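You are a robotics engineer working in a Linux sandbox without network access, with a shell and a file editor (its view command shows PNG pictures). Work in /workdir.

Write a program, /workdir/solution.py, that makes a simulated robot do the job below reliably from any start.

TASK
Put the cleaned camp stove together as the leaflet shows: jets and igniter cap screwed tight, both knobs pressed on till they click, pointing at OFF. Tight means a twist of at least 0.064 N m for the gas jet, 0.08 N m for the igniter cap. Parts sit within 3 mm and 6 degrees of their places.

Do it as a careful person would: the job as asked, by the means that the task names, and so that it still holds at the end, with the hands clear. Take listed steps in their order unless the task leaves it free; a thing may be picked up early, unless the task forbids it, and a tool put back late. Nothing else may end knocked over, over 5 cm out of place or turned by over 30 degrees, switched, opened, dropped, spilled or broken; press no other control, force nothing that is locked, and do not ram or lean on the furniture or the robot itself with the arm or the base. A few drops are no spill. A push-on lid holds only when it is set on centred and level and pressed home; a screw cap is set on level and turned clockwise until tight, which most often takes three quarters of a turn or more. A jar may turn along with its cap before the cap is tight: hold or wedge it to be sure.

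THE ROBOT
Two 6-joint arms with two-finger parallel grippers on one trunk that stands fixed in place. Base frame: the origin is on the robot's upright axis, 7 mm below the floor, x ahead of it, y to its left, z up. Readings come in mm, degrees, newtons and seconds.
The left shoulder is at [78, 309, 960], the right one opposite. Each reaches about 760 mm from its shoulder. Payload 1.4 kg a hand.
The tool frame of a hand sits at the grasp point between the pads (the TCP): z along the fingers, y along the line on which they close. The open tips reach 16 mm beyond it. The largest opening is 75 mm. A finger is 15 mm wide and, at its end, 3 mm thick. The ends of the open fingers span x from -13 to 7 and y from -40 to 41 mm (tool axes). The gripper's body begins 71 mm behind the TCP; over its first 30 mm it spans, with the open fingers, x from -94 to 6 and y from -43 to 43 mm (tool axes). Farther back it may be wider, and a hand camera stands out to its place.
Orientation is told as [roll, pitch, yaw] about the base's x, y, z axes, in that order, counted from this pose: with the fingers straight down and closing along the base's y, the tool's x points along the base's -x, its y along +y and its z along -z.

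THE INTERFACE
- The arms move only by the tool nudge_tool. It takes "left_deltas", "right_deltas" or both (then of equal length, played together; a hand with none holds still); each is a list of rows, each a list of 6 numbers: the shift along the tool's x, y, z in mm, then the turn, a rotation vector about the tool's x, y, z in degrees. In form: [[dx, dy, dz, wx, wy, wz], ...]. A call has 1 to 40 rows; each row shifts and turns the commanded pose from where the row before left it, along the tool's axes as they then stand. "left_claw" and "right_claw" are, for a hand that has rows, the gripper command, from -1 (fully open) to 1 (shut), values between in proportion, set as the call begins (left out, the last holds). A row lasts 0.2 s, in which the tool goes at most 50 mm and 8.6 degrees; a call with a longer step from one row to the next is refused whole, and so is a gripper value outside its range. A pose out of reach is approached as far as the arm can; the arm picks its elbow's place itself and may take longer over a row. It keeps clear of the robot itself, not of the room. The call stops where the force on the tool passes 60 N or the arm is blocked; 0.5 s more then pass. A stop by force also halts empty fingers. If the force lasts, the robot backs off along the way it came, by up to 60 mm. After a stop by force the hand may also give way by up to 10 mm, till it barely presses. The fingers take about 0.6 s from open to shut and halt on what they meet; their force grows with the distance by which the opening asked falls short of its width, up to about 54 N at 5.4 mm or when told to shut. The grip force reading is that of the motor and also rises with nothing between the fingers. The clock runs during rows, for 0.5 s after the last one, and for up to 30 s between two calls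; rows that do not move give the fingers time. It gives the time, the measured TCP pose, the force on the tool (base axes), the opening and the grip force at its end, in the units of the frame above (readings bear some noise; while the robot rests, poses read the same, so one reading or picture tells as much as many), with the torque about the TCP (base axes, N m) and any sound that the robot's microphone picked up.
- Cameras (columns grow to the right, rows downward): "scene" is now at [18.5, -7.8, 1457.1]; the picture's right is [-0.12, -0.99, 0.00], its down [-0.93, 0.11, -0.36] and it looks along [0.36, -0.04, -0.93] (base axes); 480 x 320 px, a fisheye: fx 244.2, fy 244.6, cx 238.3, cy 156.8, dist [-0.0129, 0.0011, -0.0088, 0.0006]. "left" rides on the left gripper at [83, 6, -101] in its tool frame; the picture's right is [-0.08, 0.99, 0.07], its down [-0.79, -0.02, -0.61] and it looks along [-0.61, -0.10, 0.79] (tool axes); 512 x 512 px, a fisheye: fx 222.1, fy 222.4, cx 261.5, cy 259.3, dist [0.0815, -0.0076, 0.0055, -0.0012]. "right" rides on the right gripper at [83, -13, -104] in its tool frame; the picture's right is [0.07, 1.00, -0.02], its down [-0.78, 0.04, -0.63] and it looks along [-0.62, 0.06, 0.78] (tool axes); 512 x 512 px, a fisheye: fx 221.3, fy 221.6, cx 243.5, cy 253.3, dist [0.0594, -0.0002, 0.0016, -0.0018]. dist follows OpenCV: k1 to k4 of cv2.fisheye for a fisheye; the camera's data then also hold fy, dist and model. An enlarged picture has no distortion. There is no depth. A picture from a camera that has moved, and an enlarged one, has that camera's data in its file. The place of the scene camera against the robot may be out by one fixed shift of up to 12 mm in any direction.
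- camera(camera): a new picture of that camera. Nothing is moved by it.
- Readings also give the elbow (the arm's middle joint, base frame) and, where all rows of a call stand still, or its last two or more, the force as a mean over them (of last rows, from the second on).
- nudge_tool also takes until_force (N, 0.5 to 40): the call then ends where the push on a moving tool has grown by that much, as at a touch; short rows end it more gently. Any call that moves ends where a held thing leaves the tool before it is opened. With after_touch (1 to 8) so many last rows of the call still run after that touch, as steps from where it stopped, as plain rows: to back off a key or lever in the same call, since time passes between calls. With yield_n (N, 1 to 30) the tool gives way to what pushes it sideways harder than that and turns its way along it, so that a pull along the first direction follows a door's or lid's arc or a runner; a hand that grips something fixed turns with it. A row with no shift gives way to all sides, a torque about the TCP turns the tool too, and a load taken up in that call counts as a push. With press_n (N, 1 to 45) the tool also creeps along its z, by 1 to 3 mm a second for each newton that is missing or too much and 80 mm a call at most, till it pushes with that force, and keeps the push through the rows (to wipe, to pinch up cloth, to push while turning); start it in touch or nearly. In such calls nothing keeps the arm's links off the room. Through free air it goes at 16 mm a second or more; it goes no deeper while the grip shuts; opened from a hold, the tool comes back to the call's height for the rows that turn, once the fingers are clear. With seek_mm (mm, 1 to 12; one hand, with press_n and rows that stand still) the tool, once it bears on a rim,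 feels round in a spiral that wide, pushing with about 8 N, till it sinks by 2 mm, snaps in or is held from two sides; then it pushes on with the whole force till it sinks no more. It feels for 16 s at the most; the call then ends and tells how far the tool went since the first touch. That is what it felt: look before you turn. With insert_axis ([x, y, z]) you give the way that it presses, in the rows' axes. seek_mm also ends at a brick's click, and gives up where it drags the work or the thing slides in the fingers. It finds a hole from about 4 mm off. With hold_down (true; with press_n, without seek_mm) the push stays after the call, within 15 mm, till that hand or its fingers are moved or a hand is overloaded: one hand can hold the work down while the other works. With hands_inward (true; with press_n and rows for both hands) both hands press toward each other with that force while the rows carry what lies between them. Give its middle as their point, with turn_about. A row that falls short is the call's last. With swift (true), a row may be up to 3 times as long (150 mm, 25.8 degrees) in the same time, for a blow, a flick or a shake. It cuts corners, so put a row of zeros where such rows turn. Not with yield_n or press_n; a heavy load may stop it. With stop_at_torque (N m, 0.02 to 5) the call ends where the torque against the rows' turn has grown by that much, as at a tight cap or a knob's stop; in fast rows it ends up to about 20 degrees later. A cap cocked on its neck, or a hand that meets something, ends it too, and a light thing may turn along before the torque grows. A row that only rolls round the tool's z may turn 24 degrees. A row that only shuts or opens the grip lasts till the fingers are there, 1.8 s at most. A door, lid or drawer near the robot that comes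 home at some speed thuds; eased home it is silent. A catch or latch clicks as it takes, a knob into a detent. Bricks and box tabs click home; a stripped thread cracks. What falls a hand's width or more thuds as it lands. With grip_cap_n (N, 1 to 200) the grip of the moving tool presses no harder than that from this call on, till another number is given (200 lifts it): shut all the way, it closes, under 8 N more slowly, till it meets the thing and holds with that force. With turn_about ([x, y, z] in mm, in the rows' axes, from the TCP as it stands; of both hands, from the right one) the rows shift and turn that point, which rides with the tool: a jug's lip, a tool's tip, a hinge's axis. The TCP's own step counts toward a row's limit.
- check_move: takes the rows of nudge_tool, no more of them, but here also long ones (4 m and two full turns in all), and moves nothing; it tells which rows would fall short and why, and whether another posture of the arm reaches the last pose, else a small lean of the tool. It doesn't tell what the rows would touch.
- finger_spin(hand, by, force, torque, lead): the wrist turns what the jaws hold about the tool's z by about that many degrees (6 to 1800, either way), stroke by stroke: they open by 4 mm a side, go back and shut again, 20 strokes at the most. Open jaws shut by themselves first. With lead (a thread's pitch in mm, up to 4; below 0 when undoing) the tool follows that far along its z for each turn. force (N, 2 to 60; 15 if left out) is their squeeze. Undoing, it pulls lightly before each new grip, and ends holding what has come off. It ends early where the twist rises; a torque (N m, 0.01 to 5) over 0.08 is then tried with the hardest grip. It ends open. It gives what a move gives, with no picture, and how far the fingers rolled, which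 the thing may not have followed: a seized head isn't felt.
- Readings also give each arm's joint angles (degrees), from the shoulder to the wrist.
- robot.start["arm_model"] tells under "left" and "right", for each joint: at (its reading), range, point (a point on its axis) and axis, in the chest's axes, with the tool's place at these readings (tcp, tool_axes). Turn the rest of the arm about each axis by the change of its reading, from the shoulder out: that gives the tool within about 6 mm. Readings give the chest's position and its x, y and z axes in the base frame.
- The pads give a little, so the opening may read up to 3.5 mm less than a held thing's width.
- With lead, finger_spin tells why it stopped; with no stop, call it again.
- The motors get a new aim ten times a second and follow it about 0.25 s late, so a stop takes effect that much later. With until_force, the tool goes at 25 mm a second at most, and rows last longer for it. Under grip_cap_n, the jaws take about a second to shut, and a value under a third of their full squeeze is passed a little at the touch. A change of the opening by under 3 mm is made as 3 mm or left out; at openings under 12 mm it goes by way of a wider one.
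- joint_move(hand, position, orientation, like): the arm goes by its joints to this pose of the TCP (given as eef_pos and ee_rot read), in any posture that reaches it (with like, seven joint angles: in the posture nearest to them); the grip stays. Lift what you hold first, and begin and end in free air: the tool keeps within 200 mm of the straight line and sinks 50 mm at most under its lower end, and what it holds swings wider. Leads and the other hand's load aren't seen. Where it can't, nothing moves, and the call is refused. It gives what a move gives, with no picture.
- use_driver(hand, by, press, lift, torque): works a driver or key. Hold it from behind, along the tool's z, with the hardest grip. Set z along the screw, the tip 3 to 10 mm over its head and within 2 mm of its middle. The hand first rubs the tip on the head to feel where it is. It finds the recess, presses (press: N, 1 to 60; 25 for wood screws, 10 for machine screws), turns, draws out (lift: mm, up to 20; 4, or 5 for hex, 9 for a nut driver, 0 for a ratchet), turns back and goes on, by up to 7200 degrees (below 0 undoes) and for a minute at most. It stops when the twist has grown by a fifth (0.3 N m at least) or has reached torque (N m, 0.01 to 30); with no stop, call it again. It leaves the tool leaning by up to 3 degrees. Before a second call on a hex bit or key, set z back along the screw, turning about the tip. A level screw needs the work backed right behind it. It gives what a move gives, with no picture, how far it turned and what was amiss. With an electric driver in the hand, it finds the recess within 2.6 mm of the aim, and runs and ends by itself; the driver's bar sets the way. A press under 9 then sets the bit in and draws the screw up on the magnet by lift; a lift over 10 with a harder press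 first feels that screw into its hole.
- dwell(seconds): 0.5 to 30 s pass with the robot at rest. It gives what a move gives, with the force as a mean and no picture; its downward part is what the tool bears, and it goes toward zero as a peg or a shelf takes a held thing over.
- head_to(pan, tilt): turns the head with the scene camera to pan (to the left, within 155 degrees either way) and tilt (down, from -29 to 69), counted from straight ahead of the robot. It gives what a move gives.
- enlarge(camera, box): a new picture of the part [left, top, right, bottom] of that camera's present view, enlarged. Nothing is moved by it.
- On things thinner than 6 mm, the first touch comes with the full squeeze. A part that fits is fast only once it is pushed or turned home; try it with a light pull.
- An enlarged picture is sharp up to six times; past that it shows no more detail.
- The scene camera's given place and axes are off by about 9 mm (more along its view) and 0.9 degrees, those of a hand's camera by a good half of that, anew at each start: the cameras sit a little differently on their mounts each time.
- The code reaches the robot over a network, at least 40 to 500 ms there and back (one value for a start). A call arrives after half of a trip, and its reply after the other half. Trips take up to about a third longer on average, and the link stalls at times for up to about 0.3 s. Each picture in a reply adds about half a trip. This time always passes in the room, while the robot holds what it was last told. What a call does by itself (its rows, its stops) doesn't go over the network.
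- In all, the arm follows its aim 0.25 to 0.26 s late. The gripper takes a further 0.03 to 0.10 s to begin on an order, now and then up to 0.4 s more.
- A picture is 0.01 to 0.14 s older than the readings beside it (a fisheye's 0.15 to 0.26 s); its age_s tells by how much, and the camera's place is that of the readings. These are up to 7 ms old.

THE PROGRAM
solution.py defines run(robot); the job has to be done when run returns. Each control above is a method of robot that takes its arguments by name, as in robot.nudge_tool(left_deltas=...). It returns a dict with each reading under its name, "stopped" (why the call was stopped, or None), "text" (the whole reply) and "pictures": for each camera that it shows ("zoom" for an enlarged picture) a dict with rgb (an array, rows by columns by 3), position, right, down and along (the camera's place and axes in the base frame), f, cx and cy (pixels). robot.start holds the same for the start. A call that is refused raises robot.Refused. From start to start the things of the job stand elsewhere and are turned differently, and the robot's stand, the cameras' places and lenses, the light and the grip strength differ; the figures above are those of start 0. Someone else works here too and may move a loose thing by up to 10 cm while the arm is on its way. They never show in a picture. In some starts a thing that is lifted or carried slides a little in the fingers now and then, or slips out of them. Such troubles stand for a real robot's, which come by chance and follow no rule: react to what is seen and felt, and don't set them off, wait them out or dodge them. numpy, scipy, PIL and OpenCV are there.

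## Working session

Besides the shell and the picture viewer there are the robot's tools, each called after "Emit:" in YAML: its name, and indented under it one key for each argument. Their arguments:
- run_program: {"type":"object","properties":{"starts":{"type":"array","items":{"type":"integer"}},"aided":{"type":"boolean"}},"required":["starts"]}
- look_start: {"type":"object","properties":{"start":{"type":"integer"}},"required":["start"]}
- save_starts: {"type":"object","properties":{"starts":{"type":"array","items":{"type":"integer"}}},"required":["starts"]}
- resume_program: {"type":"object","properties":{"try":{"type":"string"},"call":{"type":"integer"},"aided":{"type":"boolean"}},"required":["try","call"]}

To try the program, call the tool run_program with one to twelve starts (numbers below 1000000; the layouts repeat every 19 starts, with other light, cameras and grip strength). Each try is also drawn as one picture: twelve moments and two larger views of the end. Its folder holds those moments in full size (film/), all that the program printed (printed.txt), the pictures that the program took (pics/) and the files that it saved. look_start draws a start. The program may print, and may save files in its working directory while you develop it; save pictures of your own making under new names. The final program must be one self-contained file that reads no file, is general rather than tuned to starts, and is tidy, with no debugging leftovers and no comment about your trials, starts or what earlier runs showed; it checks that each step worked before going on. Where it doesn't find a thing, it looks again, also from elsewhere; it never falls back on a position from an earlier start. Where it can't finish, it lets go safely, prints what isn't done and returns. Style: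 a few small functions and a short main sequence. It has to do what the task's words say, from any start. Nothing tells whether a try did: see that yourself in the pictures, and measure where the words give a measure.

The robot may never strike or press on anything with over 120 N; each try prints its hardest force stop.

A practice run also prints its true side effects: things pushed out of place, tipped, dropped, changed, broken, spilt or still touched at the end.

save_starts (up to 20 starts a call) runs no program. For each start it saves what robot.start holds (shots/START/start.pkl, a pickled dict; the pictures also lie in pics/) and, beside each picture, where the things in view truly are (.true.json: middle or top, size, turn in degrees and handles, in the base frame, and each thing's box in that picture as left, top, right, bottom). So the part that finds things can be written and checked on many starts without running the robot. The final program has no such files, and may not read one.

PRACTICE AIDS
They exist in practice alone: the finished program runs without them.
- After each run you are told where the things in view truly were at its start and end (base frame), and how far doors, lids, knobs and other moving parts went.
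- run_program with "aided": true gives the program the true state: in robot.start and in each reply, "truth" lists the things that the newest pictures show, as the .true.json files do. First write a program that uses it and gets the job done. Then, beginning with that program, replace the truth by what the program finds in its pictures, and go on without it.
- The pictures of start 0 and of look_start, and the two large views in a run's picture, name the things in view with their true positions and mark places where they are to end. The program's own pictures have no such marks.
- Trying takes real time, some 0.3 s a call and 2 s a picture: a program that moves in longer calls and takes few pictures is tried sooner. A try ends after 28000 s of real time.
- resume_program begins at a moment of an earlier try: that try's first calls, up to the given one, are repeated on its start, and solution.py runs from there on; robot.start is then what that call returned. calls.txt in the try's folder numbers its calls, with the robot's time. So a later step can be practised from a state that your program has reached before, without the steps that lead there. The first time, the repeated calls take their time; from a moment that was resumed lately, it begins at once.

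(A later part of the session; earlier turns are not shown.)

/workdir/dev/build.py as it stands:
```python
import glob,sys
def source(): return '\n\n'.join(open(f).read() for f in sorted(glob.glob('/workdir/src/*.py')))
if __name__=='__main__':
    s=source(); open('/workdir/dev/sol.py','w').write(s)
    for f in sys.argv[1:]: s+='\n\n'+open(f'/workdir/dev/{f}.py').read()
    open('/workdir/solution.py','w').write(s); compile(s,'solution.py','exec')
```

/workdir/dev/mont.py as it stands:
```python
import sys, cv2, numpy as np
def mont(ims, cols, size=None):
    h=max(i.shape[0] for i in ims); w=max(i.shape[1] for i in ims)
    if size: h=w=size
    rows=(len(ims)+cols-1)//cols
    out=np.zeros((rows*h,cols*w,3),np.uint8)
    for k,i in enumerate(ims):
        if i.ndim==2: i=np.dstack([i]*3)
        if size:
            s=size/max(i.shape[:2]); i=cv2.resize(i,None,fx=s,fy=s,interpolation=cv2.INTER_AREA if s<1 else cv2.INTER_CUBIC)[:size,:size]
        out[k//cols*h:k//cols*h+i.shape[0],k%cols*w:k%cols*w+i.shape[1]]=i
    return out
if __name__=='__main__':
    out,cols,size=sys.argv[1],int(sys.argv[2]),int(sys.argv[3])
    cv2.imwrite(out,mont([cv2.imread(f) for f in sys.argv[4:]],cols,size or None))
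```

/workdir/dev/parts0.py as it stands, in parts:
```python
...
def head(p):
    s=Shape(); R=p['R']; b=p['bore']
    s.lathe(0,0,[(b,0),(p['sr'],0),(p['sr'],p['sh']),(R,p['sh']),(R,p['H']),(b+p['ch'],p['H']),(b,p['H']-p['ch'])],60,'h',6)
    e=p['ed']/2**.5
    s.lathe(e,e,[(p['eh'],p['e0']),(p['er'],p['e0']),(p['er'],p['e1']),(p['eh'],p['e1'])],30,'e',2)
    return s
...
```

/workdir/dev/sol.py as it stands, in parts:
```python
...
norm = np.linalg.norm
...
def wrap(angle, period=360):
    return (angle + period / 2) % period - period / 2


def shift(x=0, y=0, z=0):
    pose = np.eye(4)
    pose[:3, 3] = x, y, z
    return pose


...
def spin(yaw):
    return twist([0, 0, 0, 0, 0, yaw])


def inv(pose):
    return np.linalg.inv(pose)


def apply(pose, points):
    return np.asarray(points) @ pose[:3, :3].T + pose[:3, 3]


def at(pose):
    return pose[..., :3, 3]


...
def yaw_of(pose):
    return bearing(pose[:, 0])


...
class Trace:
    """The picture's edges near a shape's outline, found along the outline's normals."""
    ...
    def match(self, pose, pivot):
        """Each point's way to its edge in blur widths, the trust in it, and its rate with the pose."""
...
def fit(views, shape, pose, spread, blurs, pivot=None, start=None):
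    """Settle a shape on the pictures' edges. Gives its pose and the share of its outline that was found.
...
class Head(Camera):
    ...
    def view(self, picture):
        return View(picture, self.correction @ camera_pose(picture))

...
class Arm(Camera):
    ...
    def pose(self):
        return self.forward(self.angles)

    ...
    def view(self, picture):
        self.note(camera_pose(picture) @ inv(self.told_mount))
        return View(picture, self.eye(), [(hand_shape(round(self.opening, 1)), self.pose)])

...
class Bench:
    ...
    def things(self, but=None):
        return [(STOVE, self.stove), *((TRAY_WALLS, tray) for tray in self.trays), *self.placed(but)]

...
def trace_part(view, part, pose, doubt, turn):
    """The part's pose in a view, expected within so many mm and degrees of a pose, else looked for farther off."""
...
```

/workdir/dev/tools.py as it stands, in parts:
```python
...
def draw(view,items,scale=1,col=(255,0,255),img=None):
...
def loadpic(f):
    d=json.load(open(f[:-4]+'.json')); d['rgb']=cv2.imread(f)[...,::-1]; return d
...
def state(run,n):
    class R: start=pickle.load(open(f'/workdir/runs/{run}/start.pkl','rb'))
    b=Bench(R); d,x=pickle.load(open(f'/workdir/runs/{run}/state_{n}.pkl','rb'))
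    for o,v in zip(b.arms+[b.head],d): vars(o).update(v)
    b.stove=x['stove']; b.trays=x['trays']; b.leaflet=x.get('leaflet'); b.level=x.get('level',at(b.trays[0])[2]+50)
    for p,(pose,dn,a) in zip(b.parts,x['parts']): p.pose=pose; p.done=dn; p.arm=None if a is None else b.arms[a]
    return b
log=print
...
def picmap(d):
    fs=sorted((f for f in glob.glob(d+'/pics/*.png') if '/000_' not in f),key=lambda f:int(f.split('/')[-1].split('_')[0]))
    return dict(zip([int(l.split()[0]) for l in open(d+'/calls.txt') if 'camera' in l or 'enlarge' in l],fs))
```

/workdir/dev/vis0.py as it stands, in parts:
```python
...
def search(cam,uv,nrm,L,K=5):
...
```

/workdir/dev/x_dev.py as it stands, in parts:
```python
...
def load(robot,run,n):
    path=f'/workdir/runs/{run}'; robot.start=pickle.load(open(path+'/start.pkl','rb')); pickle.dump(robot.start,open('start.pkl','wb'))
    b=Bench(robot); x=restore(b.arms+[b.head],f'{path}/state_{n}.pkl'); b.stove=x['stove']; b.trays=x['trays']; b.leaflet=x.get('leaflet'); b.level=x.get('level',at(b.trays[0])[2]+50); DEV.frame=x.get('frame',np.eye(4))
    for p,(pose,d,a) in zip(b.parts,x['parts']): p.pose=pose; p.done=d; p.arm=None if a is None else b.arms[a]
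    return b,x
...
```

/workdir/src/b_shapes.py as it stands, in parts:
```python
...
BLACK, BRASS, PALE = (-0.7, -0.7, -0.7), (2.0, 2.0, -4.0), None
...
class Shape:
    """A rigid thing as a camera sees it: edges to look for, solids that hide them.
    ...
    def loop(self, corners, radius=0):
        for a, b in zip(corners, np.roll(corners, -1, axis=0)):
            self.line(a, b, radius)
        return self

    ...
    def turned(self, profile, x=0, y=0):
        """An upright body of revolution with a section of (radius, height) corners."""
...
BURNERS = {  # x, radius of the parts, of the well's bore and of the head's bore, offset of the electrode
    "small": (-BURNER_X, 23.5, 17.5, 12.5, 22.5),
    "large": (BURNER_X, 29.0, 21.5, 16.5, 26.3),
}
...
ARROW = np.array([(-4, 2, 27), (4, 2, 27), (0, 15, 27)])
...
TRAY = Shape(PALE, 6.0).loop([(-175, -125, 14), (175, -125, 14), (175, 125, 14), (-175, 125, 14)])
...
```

View /workdir/runs/039_start59/film.png

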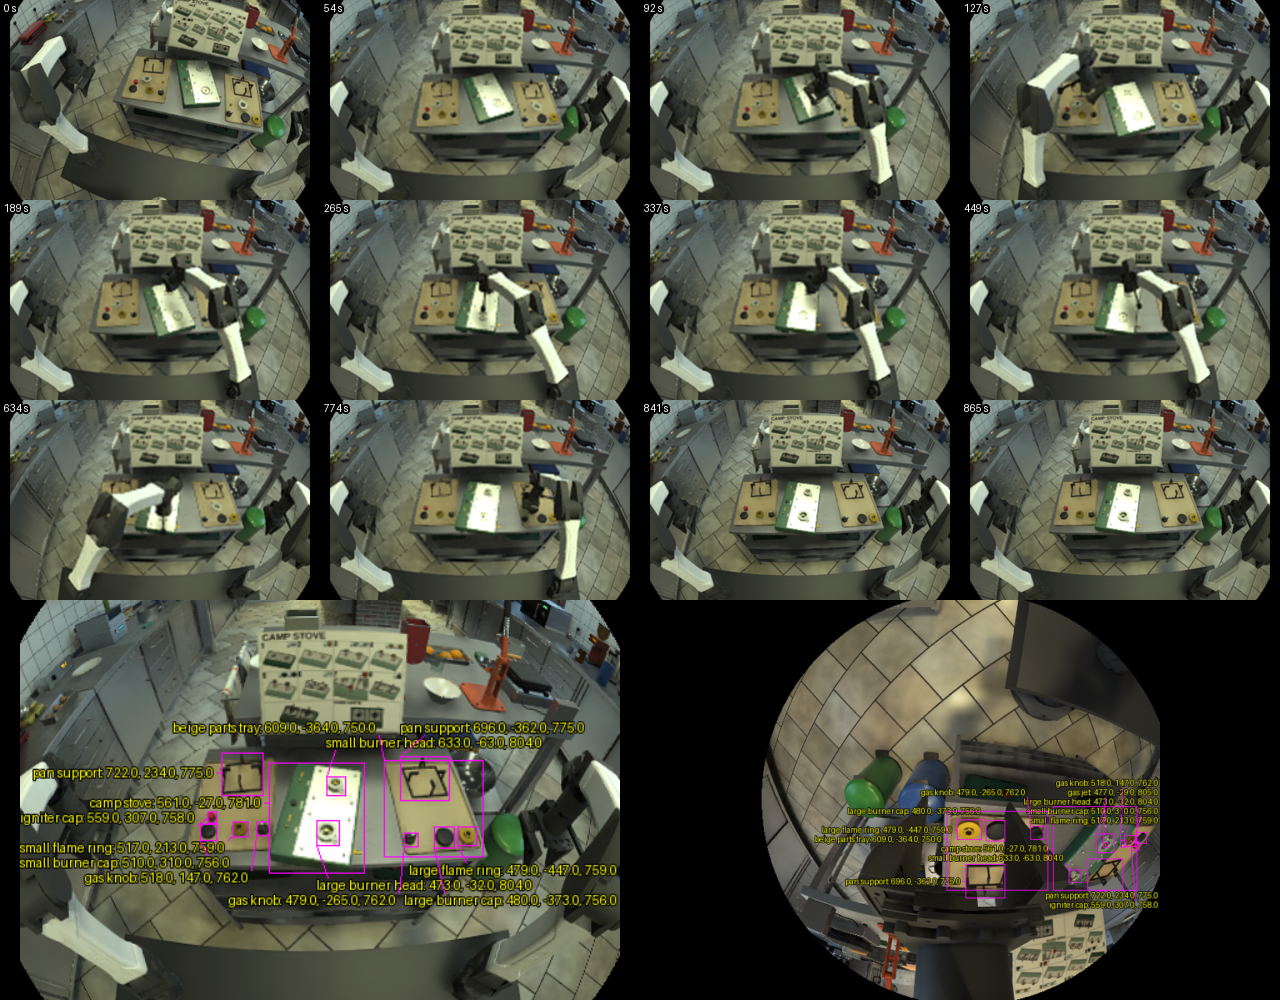

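```bash
cd /workdir; dev/R 039_start59 238 485 200 | grep -v "fit#\|stage\|seen\|STATE" | cut -c1-170 | grep -v "again.* 0\.[6-9]"; sed -n '128,160p' runs/039_start59/calls.txt | cut -c1-200; dev/M 039_start59 3 420 24 68 70 70_1; cp /tmp/m.png /tmp/m1.png; dev/M 039_start76 2 500 164 170
```

```text
[238 t411] TROUBLE the small gas jet does not get tight
[245 t425] stove [np.float64(0.68), np.float64(0.23)]
[255 t425] again small flame ring 0.28 [-2.5 -12.4 -0.3 0. 0.]
[255 t425] spot small flame ring 1.63 [-2. 0.1 -0.3 0. 0.]
[258 t425] again small gas knob 0.42 [-0.5 -7.7 -0.3 9.4 0.]
[258 t425] spot small gas knob 1.54 [-0.5 0.9 -0.3 -2. 0.]
[263 t425] again large gas jet 0.18 [-1.1 -13. -0.3 0. 0.]
[263 t425] spot large gas jet 1.61 [-1.1 0.8 -0.3 0. 0.]
[263 t425] PLAN small gas jet right 12.7 12.7 [633. -51. 820. 0. -40. 17.] HOME [634. -54. 820. -0. -40. 41.]
[275 t456] twist [0.03 -0.02 0.04] off [-1. 2. 2. 1.] 21.4
[278 t458] tight gap [-1.7 -0.1 3. -0.3 0.3 -0.] true [-0.4 -1.1 0.8 -83.] sc [0.47 0.72]
[283 t470] twist [-0.01 0.04 0.1] off [5. 8. 9. 10.] 12.6
[286 t471] tight gap [-2.1 -2.4 2.5 -0.3 0.3 -0.] true [0.9 0.6 -0.2 -143.] sc [0.48 0.73]
[290 t482] twist [0.08 0.19] off [2. 4. 6.] 12.6
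[293 t483] tight gap [-0.1 -0.7 -0.1 -0.4 0.2 -0.] true [-0.1 0.4 -0.2 -172.] sc [0.57 0.73]
[297 t494] twist [0.21 0.26] off [-0. 2. 5.] 12.2
[301 t498] LEFT small gas jet gap [-0.3 -0.3 -0.2 0. 0.2 -0.] true [-0.1 0.4 -0.2 -172.] sc [0.56 0.63]
[301 t498] PLAN large gas jet left 4.2 4.2 [581. 157. 771. 0. -30. -7.] HOME [468. -20. 822. 0. -30. -20.]
[313 t520] held 12.6 [1.1 4. 1.6 0. 0.3] rose [1.67 1.86 28.44]
[317 t525] hover gap [-4.6 0.2 22.5 -0.4 0.7 0.2] true [-3.1 0.1 22.8 148.] sc [0.6 0.71]
[320 t533] lowered gap [-1.1 0.2 2.7 0.2 0.6 0.2] true [0.1 -0.3 2.8 148.] sc [0.59 0.68] F [0.4 -0.4 2.5] M [0.01 -0.03 0.04] lag [0.01 1.46 1.49 1.57 -0.8 -0.01] open 1
[321 t540] stroke 16 [465.56 -26.72 820.62 0.2 -24.91 39.36] [470.54 -19.75 820.61 -0.22 -24.98 -110.46]
[342 t607] twist [0.05 -0.02 0.07 -0.04 0.03 0.06] off [0. -2. -1. -2. -1. -1. 0.] 21.8
[345 t610] tight gap [0.5 0.2 0.3 -0.2 0.2 0.] true [0.1 -0.3 -0.2 170.] sc [0.52 0.63]
[349 t620] twist [0.12 0.28] off [-1. -1. -2.] 12.9
[352 t622] tight gap [-0.5 -0.6 1. -0.2 0.1 -0.] true [-0.1 0.7 -0.2 148.] sc [0.49 0.64]
[356 t633] twist [0.27 0.2] off [1. -1. -2.] 12.9
[360 t636] LEFT large gas jet gap [-0.6 -0.2 -0.3 -0.4 0.3 -0.] true [0.1 -0.3 -0.2 148.] sc [0.57 0.67]
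[360 t636] PLAN small burner head left inf inf [579. 251. 770. 0. 0. 74.] HOME [632. -52. 816. 0. -0. 170.]
[360 t636] TROUBLE no grasp brings the small burner head to its place
[365 t656] stove [np.float64(0.68), np.float64(0.22)]
[381 t656] PLAN small burner head left inf 11.0 [576. 255. 771. -0. -25. -55.] STOPOVER [434. 85. 817. 0. -25. 50.]
[396 t689] held 45.2 [-0.9 2.1 2.8 0.5 0.7] rose [-1.17 -1.08 20.77]
[401 t701] PLAN small burner head right 6.3 6.3 [432. 84. 816. -0. -40. 50.] HOME [626. -59. 816. -0. -40. 40.]
[411 t720] held 45.2 [-2. -0.5 2.5 1. 0.8] rose [-1.69 -4.77 23.64]
[415 t725] hover gap [5. 5.3 23.6 0.6 -0.9 0.] true [5.9 5.9 23. -0.] sc [0.58 0.58]
[418 t734] lowered gap [-0.3 -1.2 -0.1 -0.2 0.2 0.1] true [0.9 -0.1 0. -1.] sc [0.56 0.63] F [0.2 -0.6 4.4] M [0.05 0.09 0.01] lag [0.29 1.8 0.88 1.86 0.58 0.29] open 45.
[422 t741] LEFT small burner head gap [0.4 -0.4 0.1 0.2 -0.2 0.] true [1. -0.2 0. -0.] sc [0.54 0.64]
[422 t741] PLAN large burner head right 6.8 5.7 [552. -349. 771. 0. -10. -8.] STOPOVER [535. -314. 771. 0. -10. 80.]
[433 t766] held 56.8 [6.2 -1. 3.2 0.5 1.] rose [-1.84 -1.59 25.43]
[438 t777] PLAN large burner head right 2.2 2.2 [535. -311. 771. 0. -10. -50.] HOME [475. -28. 817. -0. -11. 60.]
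[453 t797] held 56.8 [2.4 2.4 2.4 1.1 1.2] rose [-1.18 0.69 25.78]
[457 t803] hover gap [-4.3 -0.4 28.9 -0.2 0.7 0.4] true [-5. -1.1 28. -0.] sc [0.55 0.55]
[460 t812] lowered gap [-0.5 0.6 0.6 0.3 -0.4 0.] true [-1.1 -0.2 0. -1.] sc [0.59 0.64] F [-1.5 -2. 3.6] M [-0.02 -0.06 0.02] lag [0.2 1.93 0.42 -0.61 -0.02 0.48] open 5
[464 t819] LEFT large burner head gap [0.1 0.7 0. 0.3 -0. 0.2] true [-0.1 -0.1 0. -0.] sc [0.57 0.57]
[464 t819] PLAN small flame ring left inf inf [506. 217. 773. 0. 0. 3.] HOME [630. -53. 835. -0. 0. 170.]
[464 t819] TROUBLE no grasp brings the small flame ring to its place
[469 t832] stove [np.float64(0.67), np.float64(0.28)]
[483 t832] PLAN small flame ring left inf inf [506. 217. 773. 0. 0. 3.] HOME [631. -54. 833. 0. 0. 170.]
[483 t832] TROUBLE no grasp brings the small flame ring to its place
128 201.2 s nudge_tool
129 203.3 s nudge_tool
130 206.7 s nudge_tool
131 209.0 s nudge_tool
132 212.5 s nudge_tool
133 214.7 s nudge_tool
134 218.2 s nudge_tool
135 220.4 s nudge_tool
136 224.0 s nudge_tool
137 226.2 s nudge_tool
138 229.7 s nudge_tool
139 231.9 s nudge_tool
140 235.3 s nudge_tool
141 237.6 s nudge_tool
142 241.1 s nudge_tool
143 243.2 s nudge_tool
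144 247.5 s nudge_tool
145 248.3 s joint_move
146 250.5 s nudge_tool
147 253.9 s nudge_tool
148 256.1 s nudge_tool
149 259.4 s nudge_tool
150 261.6 s nudge_tool
151 265.0 s nudge_tool
152 267.2 s nudge_tool
153 270.6 s nudge_tool
154 272.8 s nudge_tool
155 275.7 s nudge_tool
156 277.9 s nudge_tool
157 279.6 s nudge_tool
158 281.4 s nudge_tool
159 283.2 s nudge_tool
160 285.0 s nudge_tool
```

View /tmp/m1.png

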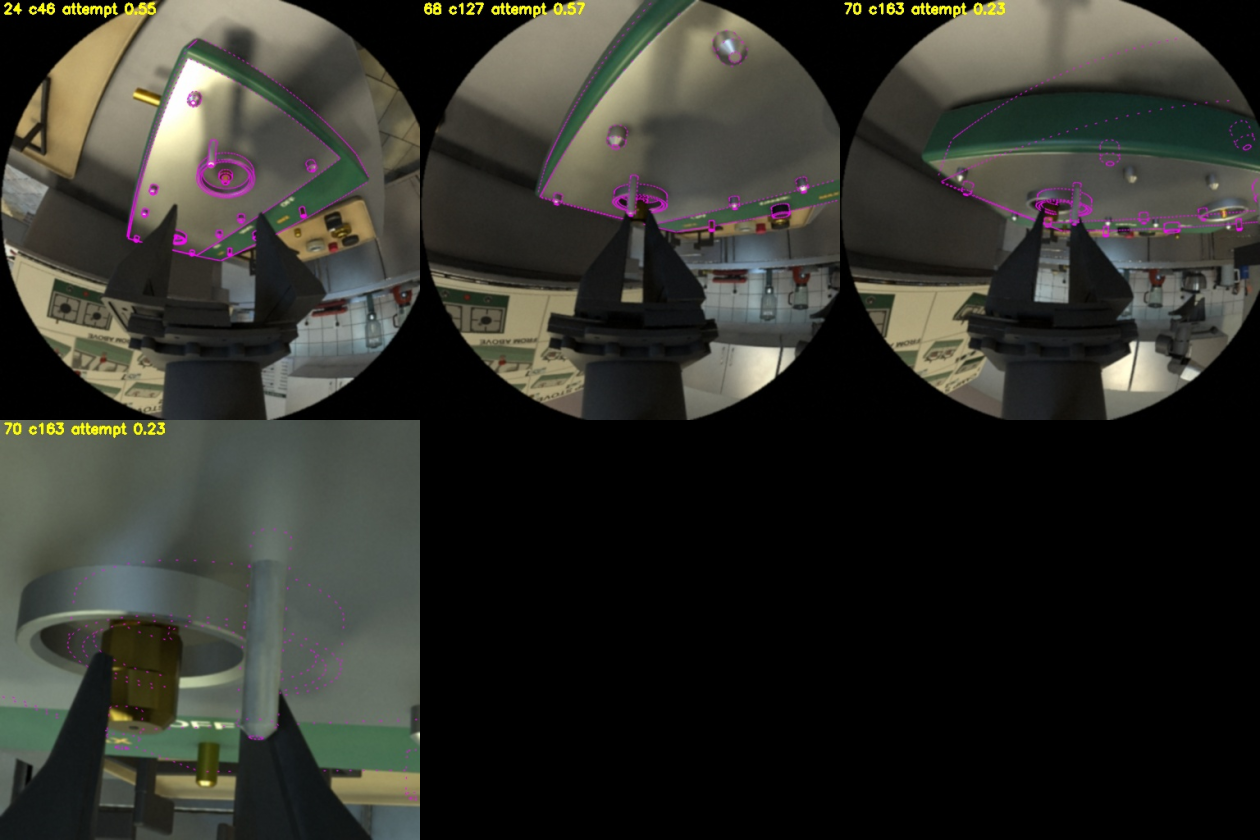

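View /tmp/m.png

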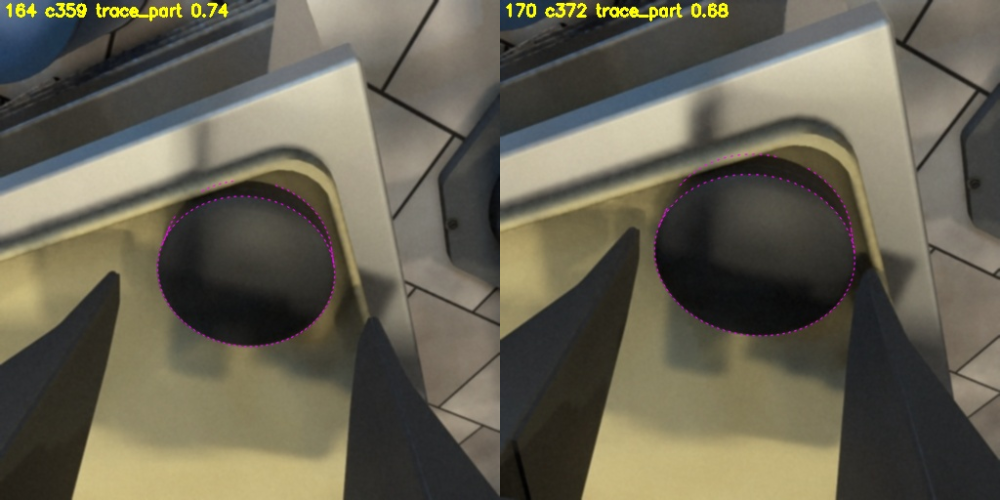

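```bash
cd /workdir; sed -n 1,24p runs/039_start15/log.txt | cut -c1-150; sed -n '70,74p;244,250p' runs/039_start15/log.txt | cut -c1-150; ls runs/039_start15/pics | head -30; cd dev; cat > t_tray.py <<'E'
from tools import *
import re,os
for d in sorted(glob.glob('/workdir/runs/03[689]_*')):
    ns=sorted(int(f.split('_')[-1][:-4]) for f in glob.glob(d+'/state_*.pkl'))
    if not ns: continue
    run=d.split('/')[-1]; b=state(run,ns[0]); F=pickle.load(open(f'{d}/state_{ns[0]}.pkl','rb'))[1]['frame']
    lay=int(run.split('start')[1])%19; tr=[]
    for f in glob.glob(f'/workdir/shots/{lay}/pics/*.true.json'):
        j=json.load(open(f)); tr+=j if isinstance(j,list) else j['things']
    out=''
    for T,cap in zip(b.trays,('small burner cap','large burner cap')):
        c=[t for t in tr if 'tray' in t['name'] and norm(np.array(t['centre'][:2])-at(F@T)[:2])<60]; k=[t for t in tr if t['name']==cap]
        if not c or not k: out+=' '*40; continue
        p=[q for q in b.parts if q.name==cap][0]
        TT=shift(*c[0]['centre'])@spin(wrap(c[0]['yaw']+90,180))
        e=apply(inv(T),at(p.pose))[:2]; t=apply(inv(TT),k[0]['centre'])[:2]
        out+=f' {t.round(0)} e {(e-t).round(1)} yaw {yaw_of(F@T)-yaw_of(TT):.1f}'.ljust(44)
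    print(run,out)
E
python3 t_tray.py
```

```text
[8 t5]   fit#1 find_stove 0.20 [-44.56   5.76  54.33  -0.18  -0.62   3.16]
[8 t5]   fit#2 find_stove 0.66 [17.43  3.98  4.37  0.26 -0.22 -0.26]
[8 t5] stove [np.float64(0.2), np.float64(0.66)]
[8 t5] ('ANCHOR', array([  4.36, -13.7 ,  -9.67,   0.  ,  -0.  ,   0.26]))
[9 t5]   fit#3 find_oblong 0.53 [ 2.76  2.74 -0.    0.    0.01 -0.6 ]
[10 t5]   fit#4 find_oblong 0.72 [ 4.77 -0.27 -0.01 -0.04  0.05  0.16]
[11 t5]   fit#5 find_oblong 0.78 [ 4.52 -6.18  0.01 -0.02 -0.01  0.06]
[13 t5] spot igniter cap 1.59 [-0.4  1.1 -0.3  0.   0. ]
[13 t5] spot small pan support 1.71 [-0.6  0.4 -0.3  0.2  0. ]
[13 t5] spot large pan support 1.69 [ 1.3 -3.2 -0.3 -0.4  0. ]
[13 t5] spot large flame ring 1.58 [-0.3 -3.2 -0.3  0.   0. ]
[13 t5] spot small flame ring 1.54 [-0.4  0.9 -0.3  0.   0. ]
[13 t5] spot large burner cap 1.72 [ 0.5 -4.7 -0.3  0.   0. ]
[13 t5] spot small burner cap 1.72 [-0.1  2.  -0.3  0.   0. ]
[13 t5] spot small gas knob 1.66 [ 0.6  2.  -0.3 -0.7  0. ]
[13 t5] spot large gas knob 1.62 [ 0.3 -2.5 -0.3 -0.1  0. ]
[13 t5] spot large burner head 1.37 [  0.6  -4.   -0.3 103.4   0. ]
[13 t5] spot small burner head 1.39 [ 0.5  0.6 -0.3 -0.6  0. ]
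[13 t5] spot small gas jet 1.64 [ 0.9 -2.9 -0.3  0.   0. ]
[13 t5] spot large gas jet 1.58 [ 77.1 406.4  -0.3   0.    0. ]
[15 t31]   fit#6 calibrate 0.61 [-6.16  5.96 -6.66 -2.17  0.02  2.53]
[17 t35]   fit#7 calibrate 0.58 [-2.37  4.79 -1.96  0.46  0.02 -0.22]
[19 t39]   fit#8 calibrate 0.56 [ 1.1  -4.35  2.3  -0.49 -0.21  0.39]
[21 t42]   fit#9 calibrate 0.62 [ 2.21 -1.37  1.46 -0.16 -0.31  0.35]
[76 t112]   fit#38 find_part 0.70 [-0.38  0.03  0.   -0.01 -0.   -0.25]
[76 t112] again large gas knob 0.7 [-0.1 -2.4 -0.3 -0.4  0. ]
[77 t112]   fit#39 find_part 0.61 [-0.03  0.23  0.   -0.01 -0.   -3.76]
[77 t112] again large burner head 0.61 [ 0.6 -3.8 -0.3 99.6  0. ]
[78 t112]   fit#40 find_part 0.65 [-0.36 -0.19 -0.   -0.   -0.    0.4 ]
[299 t566] PLAN large burner head right 5.6 5.4 [ 529. -358.  780.   -0.  -10.   30.] STOPOVER [ 499. -308.  780.   -0.  -10.  -60.]
[300 t581] stage [0. 0. 0.] [ 0.16 -1.94  1.66]
[301 t584] stage [-0.  0. -0.] [-3.98 -1.96 -0.29]
[302 t584]   fit#143 trace_part 0.62 [-0.33  3.01  0.19 -0.41 -0.31 -4.2 ]
[305 t588]   fit#144 trace_part 0.63 [-0.56  2.45  0.23 -0.56  0.63  0.59]
[305 t588] seen large burner head [-0.3  1.7  0.1 96.   0.8] to go [-4.71 -0.47 -1.09]
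[307 t590]   fit#145 trace_part 0.63 [-1.12 -1.85  0.22 -0.43  0.58  0.85]
000_left.json
000_left.png
000_right.json
000_right.png
000_scene.json
000_scene.png
007_scene.json
007_scene.png
008_zoom.json
008_zoom.png
009_zoom.json
009_zoom.png
010_zoom.json
010_zoom.png
011_zoom.json
011_zoom.png
012_zoom.json
012_zoom.png
013_zoom.json
013_zoom.png
014_zoom.json
014_zoom.png
017_left.json
017_left.png
019_left.json
019_left.png
022_left.json
022_left.png
024_left.json
024_left.png
036_start20  [-135.  -10.] e [1.1 2.7] yaw 0.4           [-122.  -87.] e [ 1.6 -4.5] yaw -0.8       
036_start23  [-112.  -33.] e [ 1.6 -0.2] yaw -0.6        [-143.   19.] e [ 4.7 -3.7] yaw -0.3       
036_start25  [-139.   -8.] e [1.3 3. ] yaw 0.2           [-109.  -65.] e [ 2.  -3.5] yaw -0.1       
036_start27  [-123.   60.] e [1.8 2.6] yaw 0.8                                                  
036_start31  [-115.  -23.] e [ 0.2 -0.1] yaw -0.5        [-113.   29.] e [ 1.3 -3.2] yaw -0.7       
036_start32  [-102.   71.] e [0.6 0.2] yaw -0.3          [-124.  -89.] e [ 1.5 -3.3] yaw -0.4       
036_start33  [-115.  -11.] e [1.7 2.2] yaw 0.3           [-124.  -57.] e [ 1.2 -4.5] yaw -0.2       
036_start34                                                                                 
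036_start35  [-111.  -10.] e [0.6 0.4] yaw -0.0          [-132.   -4.] e [ 1.5 -3. ] yaw -0.2       
036_start38  [-130.   86.] e [ 0.6 -1. ] yaw -0.5        [-139.  -93.] e [ 4.2 -2.6] yaw 0.6        
038_start40                                                                                 
038_start41                                          [-139.  -68.] e [ 0.7 -2.8] yaw 0.3        
038_start42  [-112.  -33.] e [1.4 1.3] yaw -0.6          [-143.   19.] e [ 4.4 -3.4] yaw -0.2       
038_start43  [-137.   60.] e [1.7 3.6] yaw 1.0           [-132.   25.] e [ 0.7 -3.2] yaw 0.3        
038_start45  [-131.   65.] e [1.3 1.2] yaw -0.0          [-138.  -80.] e [ 5.4 -2.1] yaw -0.2       
038_start47  [-138.   58.] e [1.7 2.7] yaw 0.6           [-140.   26.] e [ 1.4 -0.3] yaw 0.0        
038_start48  [-123.   11.] e [ 1.6 -0.3] yaw -0.3                                               
038_start49  [-133.   90.] e [2.  2.4] yaw 0.4           [-104.  -57.] e [ 2.5 -3.1] yaw 0.0        
038_start53                                                                                 
038_start55  [-136.   70.] e [1.  1.7] yaw 0.4           [-137.    3.] e [ 1.3 -4.3] yaw -0.2       
038_start56  [-112.  -34.] e [0.7 1.9] yaw 0.6           [-111.  -65.] e [ 2.2 -4.7] yaw -0.1       
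038_start57  [-130.   86.] e [1.  0.5] yaw -0.1          [-139.  -93.] e [ 0.3 -2.5] yaw 0.4        
039_start15                                                                                 
039_start21                                                                                 
039_start29  [-123.   11.] e [1.6 0.1] yaw -0.3                                                 
039_start42  [-112.  -33.] e [1.5 0.2] yaw -0.6          [-143.   19.] e [ 4.1 -3.6] yaw -0.3       
039_start47  [-138.   58.] e [1.6 2.6] yaw 0.6           [-140.   26.] e [ 1.1 -0.4] yaw 0.0        
039_start48  [-123.   11.] e [1.5 0.1] yaw -0.2                                                 
039_start55  [-136.   70.] e [1.  1.6] yaw 0.4           [-137.    3.] e [ 1.  -4.4] yaw -0.2       
039_start59                                                                                 
039_start61  [-112.  -33.] e [1.4 0.2] yaw -0.5          [-143.   19.] e [ 4.8 -3.4] yaw -0.2       
039_start72                                                                                 
039_start76  [-130.   86.] e [1.1 1.2] yaw -0.2          [-139.  -93.] e [ 3.7 -2.4] yaw 0.6        
039_start9  [-138.   58.] e [1.6 2.3] yaw 0.6           [-140.   26.] e [ 1.2 -0.2] yaw 0.1        
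```

```bash
cd /workdir/dev; cat > t_tray2.py <<'E'
from tools import *
run='039_start76'; b=state(run,355); pm=picmap('/workdir/runs/'+run)
j=json.load(open(glob.glob('/workdir/shots/0/pics/*scene*.true.json')[0])); print([t for t in (j if isinstance(j,list) else j['things']) if 'tray' in t['name']])
v=b.head.view(loadpic(pm[13])); im=draw(v,[(TRAY,b.trays[1])],scale=2); cv2.imwrite('/tmp/a.png',im)
b=state('039_start15',299); pm=picmap('/workdir/runs/039_start15')
v=b.head.view(loadpic(pm[13])); p=[q for q in b.parts if q.name=='large burner head'][0]; im=draw(v,[(TRAY,b.trays[1]),(p.shape,p.pose)],scale=2); cv2.imwrite('/tmp/b.png',im); print(im.shape)
E
python3 t_tray2.py; cd ..; dev/M 039_start15 4 400 143 144 150 151 158 165 168 169
```

```text
[{'name': 'beige parts tray', 'centre': [560.0, -370.0, 764.0], 'size': [250.0, 350.0, 14.0], 'yaw': -92.0, 'tilt': 0, 'foot_top_z': [757.0, 771.0], 'box': [275, 41, 358, 122]}, {'name': 'beige parts tray', 'centre': [594.0, 232.0, 764.0], 'size': [250.0, 350.0, 14.0], 'yaw': -85.0, 'tilt': 0, 'foot_top_z': [757.0, 771.0], 'box': [118, 46, 193, 133]}]Traceback (most recent call last):
  File "/workdir/dev/t_tray2.py", line 4, in <module>
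    v=b.head.view(loadpic(pm[13])); im=draw(v,[(TRAY,b.trays[1])],scale=2); cv2.imwrite('/tmp/a.png',im)
                          ~~^^^^
KeyError: 13
```

View /tmp/b.png

```text
The path /tmp/b.png does not exist. Please provide a valid path.
```

View /tmp/m.png

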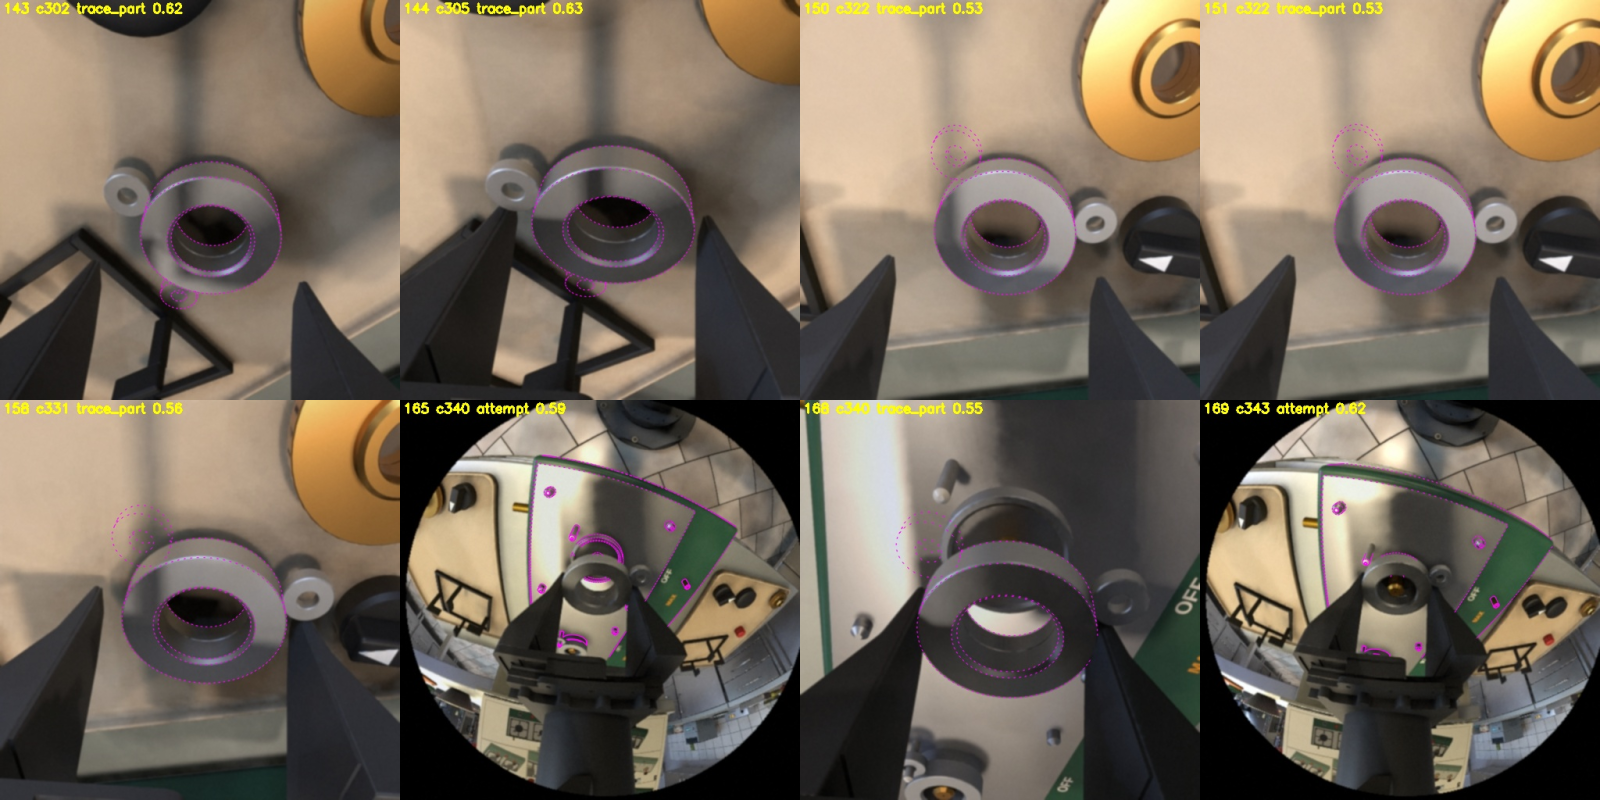

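```bash
cd /workdir/dev; ls; sed -n 1,60p t_held.py 2>/dev/null; head -20 ../runs/039_start15/calls.txt
```

```text
L
M
R
S
S2
T
__pycache__
ba.py
build.py
held.pkl
lib0.py
mont.py
parts0.py
replay.py
sol.py
stoveviews.pkl
sub.py
t_bias.py
t_cal.py
t_cal2.py
t_cal3.py
t_col.py
t_data.py
t_fing.py
t_hunt.py
t_id.py
t_k.py
t_k2.py
t_lay.py
t_ortho.py
t_parts.py
t_plan.py
t_prof.py
t_r.py
t_refit.py
t_scene.py
t_sm.py
t_spot.py
t_spot2.py
t_tray.py
t_tray2.py
t_x.py
tools.py
vis0.py
x_a.py
x_b.py
x_c.py
x_dev.py
x_id.py
x_s.py
x_scene.py
1 0.8 s joint_move
2 1.6 s joint_move
3 2.8 s nudge_tool
4 4.0 s nudge_tool
5 5.3 s head_to
6 5.4 s camera
7 5.5 s enlarge
8 6.6 s enlarge
9 7.8 s enlarge
10 8.4 s enlarge
11 9.0 s enlarge
12 9.6 s enlarge
13 9.8 s enlarge
14 30.9 s nudge_tool
15 31.0 s camera
16 35.3 s nudge_tool
17 35.4 s camera
18 39.4 s nudge_tool
19 39.5 s camera
20 41.6 s nudge_tool
```

```bash
cd /workdir/dev; cat > t_mark.py <<'E'
from t_prof import *
import re,os
def circle(r,x,z): a=np.radians(np.arange(0,360,20)); return np.c_[x+r*np.cos(a),x+r*np.sin(a),z+0*a]
def ear(p): e=BURNERS[p.name.split()[0]][4]; return Shape(PALE,1.0).turned([(3.6, 12.4), (8.75, 12.4), (8.75, 18), (3.6, 18)], e, e)
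def scores(v,p,pose):
    m=ear(p) if 'head' in p.name else Shape(PALE,.7).loop(ARROW); v.blockers=v.blockers+[(p.shape,pose)]*0; out=[]
    for y in range(5,360,10):
        Q,s=fit([v],m,pose@spin(y),(.3,.3,.3,.1,.1,8),(2,1,.5)); out.append((abs(wrap(yaw_of(inv(pose)@Q))),s))
    o=np.array(out); return o[o[:,0]<8,1].max(initial=0),o[o[:,0]>20,1].max()
def job(a):
    run,n,name=a; d='/workdir/runs/'+run; b=state(run,n); p=[q for q in b.parts if q.name==name][0]; pm=picmap(d)
    L=open(d+'/log.txt').read(); arm=re.search(rf'\[{n} t\d+\] PLAN {name} (\w+)',L).group(1); arm=b.arms[arm=='right']
    c=min(k for k in pm if k>n); v=arm.view(loadpic(pm[c])); v.blockers+=b.things(but=p)
    try: r=scores(v,p,trace_part(v,p,p.pose,7,4.9))
    except Trouble: r=(-1,-1)
    v=b.head.view(loadpic(pm[12 if at(p.pose)[1]>at(b.stove)[1] else 13]))
    return (run,name,*r,*scores(v,p,p.pose))
if __name__=='__main__':
    J=[]
    for d in sorted(glob.glob('/workdir/runs/03[689]_*')):
        if 13 not in picmap(d): continue
        L=open(d+'/log.txt').read()
        for name in ('small burner head','large burner head','small gas knob'):
            m=re.search(rf'\[(\d+) t\d+\] PLAN {name}',L)
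            if m and int(m.group(1))<max(picmap(d)): J.append((d.split('/')[-1],int(m.group(1)),name))
    R=Pool(2).map(job,J)
    for k in ('head','knob'):
        a=np.array([r[2:] for r in R if k in r[1]]); print(k,len(a)); print(np.percentile(a,[0,5,50,95,100],axis=0))
    for r in R:
        if r[2]-r[3]<.15 or r[4]-r[5]<.05 and 'head' in r[1]: print(r[:2],np.array(r[2:]))
E
time OMP_NUM_THREADS=1 timeout 570 python3 t_mark.py; ls ../runs/039_start76/pics | head -3;  ls ../runs/039_start76/pics | wc -l
```

```text
000_left.json
000_left.png
000_right.json
456multiprocessing.pool.RemoteTraceback: 
"""
Traceback (most recent call last):
  File "/workdir/dev/t_mark.py", line 16, in job
    v=b.head.view(loadpic(pm[12 if at(p.pose)[1]>at(b.stove)[1] else 13]))
                          ~~^^^^^^^^^^^^^^^^^^^^^^^^^^^^^^^^^^^^^^^^^^^^
KeyError: 12
"""

The above exception was the direct cause of the following exception:

Traceback (most recent call last):
  File "/workdir/dev/t_mark.py", line 26, in <module>
    R=Pool(2).map(job,J)
KeyError: 12

real	0m19.290s
user	0m35.556s
sys	0m0.397s
```

```bash
cd /workdir/dev; sed -i 's/pm\[12 if at(p.pose)\[1\]>at(b.stove)\[1\] else 13\]/pm[sorted(pm)[6 if at(p.pose)[1]>at(b.stove)[1] else 7]]/; /if 13 not in picmap/d' t_mark.py; time OMP_NUM_THREADS=1 timeout 570 python3 t_mark.py
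```

```text
head 68
[[-1.   -1.    0.22  0.3 ]
 [-0.65 -0.6   0.4   0.31]
 [ 0.51  0.23  0.57  0.37]
 [ 0.73  0.36  0.67  0.47]
 [ 0.76  0.63  0.69  0.48]]
knob 31
[[-1.   -1.    0.73  0.43]
 [ 0.75  0.39  0.74  0.54]
 [ 0.76  0.48  0.75  0.64]
 [ 0.77  0.64  0.76  0.7 ]
 [ 0.77  0.67  0.76  0.7 ]]
('036_start20', 'small burner head') [0.   0.25 0.46 0.36]
('036_start23', 'large burner head') [0.42 0.28 0.6  0.46]
('036_start25', 'large burner head') [-1.   -1.    0.57  0.43]
('036_start31', 'small gas knob') [-1.   -1.    0.75  0.7 ]
('036_start33', 'small burner head') [-1.   -1.    0.63  0.42]
('036_start34', 'small burner head') [0.72 0.23 0.48 0.44]
('036_start35', 'small burner head') [0.42 0.21 0.38 0.4 ]
('038_start41', 'large burner head') [0.5  0.35 0.46 0.31]
('038_start42', 'large burner head') [0.41 0.31 0.63 0.43]
('038_start43', 'small burner head') [0.55 0.36 0.51 0.48]
('038_start48', 'small burner head') [-1.   -1.    0.47  0.37]
('038_start48', 'large burner head') [0.43 0.31 0.59 0.43]
('038_start48', 'small gas knob') [0.75 0.62 0.75 0.65]
('038_start49', 'large burner head') [0.5  0.36 0.36 0.36]
('038_start55', 'small burner head') [0.   0.24 0.46 0.34]
('038_start56', 'large burner head') [0.   0.23 0.58 0.48]
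('038_start57', 'large burner head') [0.42 0.31 0.65 0.37]
('039_start15', 'large burner head') [0.22 0.63 0.25 0.45]
('039_start29', 'small burner head') [0.36 0.22 0.48 0.32]
('039_start29', 'large burner head') [0.38 0.3  0.62 0.48]
('039_start29', 'small gas knob') [0.76 0.67 0.76 0.68]
('039_start42', 'large burner head') [0.4  0.31 0.63 0.43]
('039_start48', 'small burner head') [0.45 0.3  0.46 0.35]
('039_start48', 'large burner head') [0.42 0.28 0.61 0.38]
('039_start48', 'small gas knob') [0.75 0.66 0.75 0.65]
('039_start55', 'small burner head') [0.   0.24 0.47 0.36]
('039_start59', 'small burner head') [-1.   -1.    0.22  0.45]
('039_start61', 'large burner head') [0.41 0.29 0.62 0.48]
('039_start76', 'small burner head') [0.48 0.37 0.52 0.37]
('039_start76', 'large burner head') [0.28 0.43 0.66 0.36]
real	0m40.071s
user	1m15.264s
sys	0m0.483s
```

```bash
cd /workdir; f=""; for x in "036_start20 small" "039_start76 large" "039_start29 small" "039_start42 large" "038_start56 large" "039_start55 small" "036_start25 large" "036_start33 small"; do set -- $x; n=$(grep -A6 -m1 "PLAN $2 burner head" runs/$1/log.txt | grep -m1 -o "fit#[0-9]*" | cut -c5-); f="$f runs/$1/dbg/$(printf %04d $n)_0.jpg"; done; python3 dev/mont.py /tmp/m.png 4 400 $f
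```

```text
(no output)
```

View /tmp/m.png

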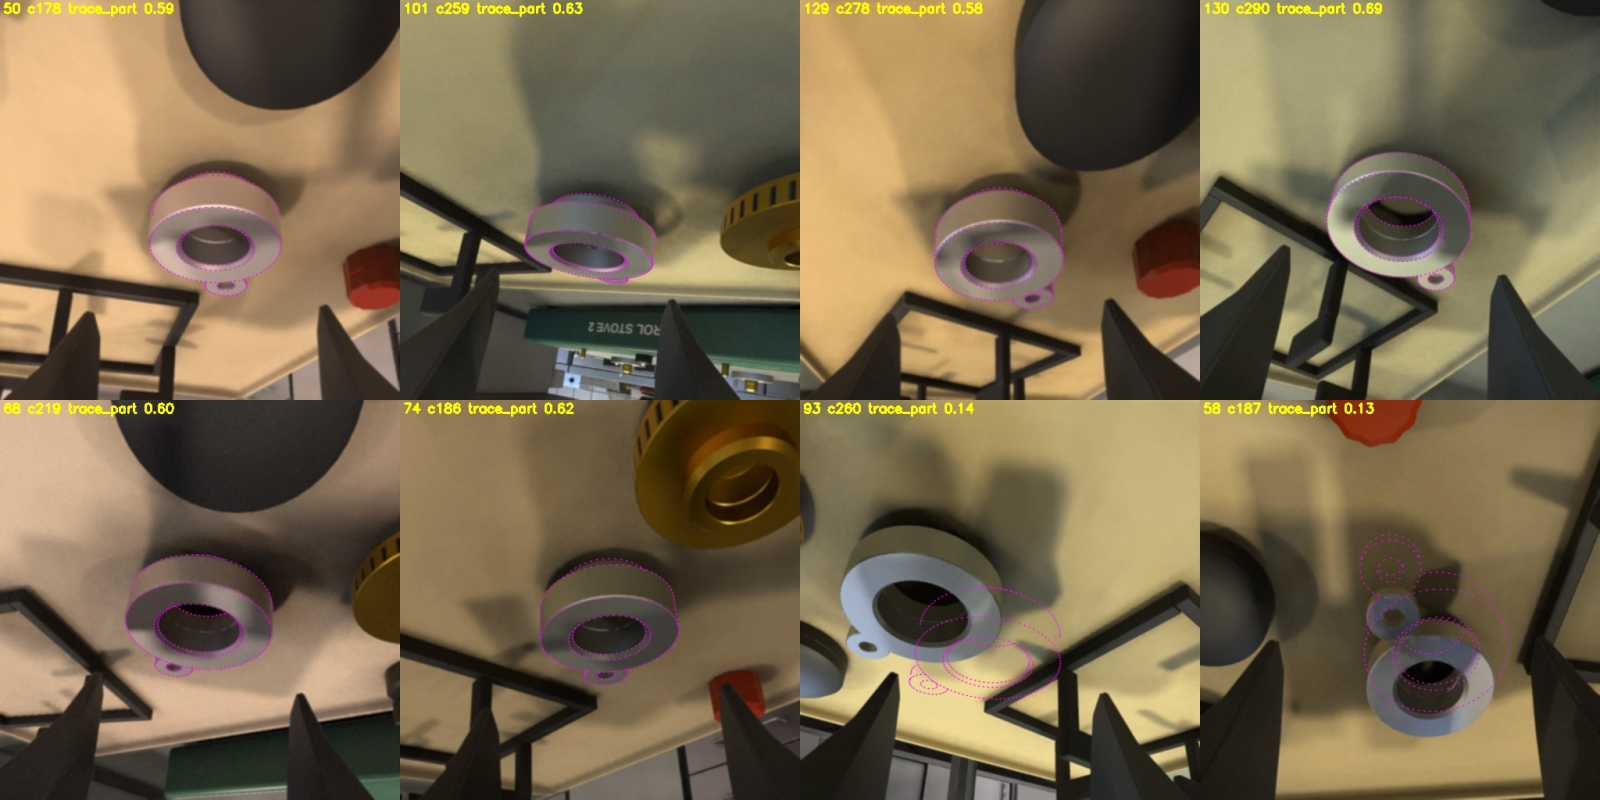

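```bash
cd /workdir/dev; python3 - <<'E'
s=open('t_mark.py').read()
a=s.index('def scores'); b=s.index('def job')
s=s[:a]+'''def scores(v,p,pose):
    out=[]
    for y in range(0,360,2):
        Q=pose@spin(y); t=Trace(v,p.shape,Q,float(os.environ['BL']))
        m=norm(t.points[:,:2],axis=1)>p.radius if 'head' in p.name else t.points[:,2]>26.99
        out.append((abs(wrap(y)),(t.match(Q,at(Q))[1]-float(os.environ['TH']))[m].sum()))
    o=np.array(out); return o[o[:,0]<8,1].max(),o[o[:,0]>20,1].max()
'''+s[b:]
s=s.replace("r[2]-r[3]<.15 or r[4]-r[5]<.05 and 'head' in r[1]","r[2]-r[3]<2 and r[2]!=-1 or r[4]-r[5]<2")
open('t_mark.py','w').write(s)
E
for x in "0.7 0.35" "0.7 0.25"; do set -- $x; BL=$1 TH=$2 OMP_NUM_THREADS=1 timeout 280 python3 t_mark.py; done
```

```text
head 68
[[-1.   -9.5  -6.79 -3.13]
 [-0.76 -6.42  8.39 -2.05]
 [14.72 -0.04 14.92  2.88]
 [24.6   7.12 19.56  8.7 ]
 [25.55 17.33 21.23 10.84]]
knob 31
[[-1.   -1.   22.03 10.46]
 [23.89  9.89 22.47 12.33]
 [24.33 12.77 23.34 16.99]
 [24.76 20.1  23.9  20.59]
 [24.86 20.83 23.96 20.8 ]]
('038_start42', 'large burner head') [ 8.76  6.84 17.72  7.51]
('039_start15', 'large burner head') [-0.31 17.33 -2.79 10.84]
('039_start42', 'large burner head') [ 8.71  7.27 17.78  8.11]
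('039_start59', 'small burner head') [-1.   -1.   -6.79  6.77]
('039_start61', 'large burner head') [ 6.85  5.64 16.7   8.94]
('039_start76', 'large burner head') [ 5.78  9.25 19.6   1.56]
head 68
[[-1.   -5.5  -1.29  2.67]
 [ 0.64 -2.92 12.82  3.72]
 [18.39  3.28 19.61  8.21]
 [30.4  10.29 25.36 13.33]
 [31.35 22.83 26.93 15.34]]
knob 31
[[-1.   -1.   26.93 15.36]
 [28.79 14.79 27.37 17.23]
 [29.23 17.67 28.24 21.89]
 [29.66 25.   28.8  25.49]
 [29.76 25.73 28.86 25.7 ]]
('038_start42', 'large burner head') [10.86 10.34 23.02 12.01]
('039_start15', 'large burner head') [ 3.69 22.83  1.61 15.34]
('039_start42', 'large burner head') [10.91 10.67 23.08 12.61]
('039_start59', 'small burner head') [-1.   -1.   -1.29 12.47]
('039_start61', 'large burner head') [ 9.05  9.14 22.   13.64]
('039_start76', 'large burner head') [ 7.68 12.91 25.4   7.46]
```

```bash
cd /workdir/dev; cat > t_tray2.py <<'E'
from tools import *
run='039_start76'; b=state(run,355); pm=picmap('/workdir/runs/'+run)
v=b.head.view(loadpic(pm[sorted(pm)[7]])); im=draw(v,[(TRAY,b.trays[1])],scale=2); print(im.shape); cv2.imwrite('/tmp/a.png',im[im.shape[0]//8:-im.shape[0]//12])
E
python3 t_tray2.py
```

```text
(960, 960, 3)
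```

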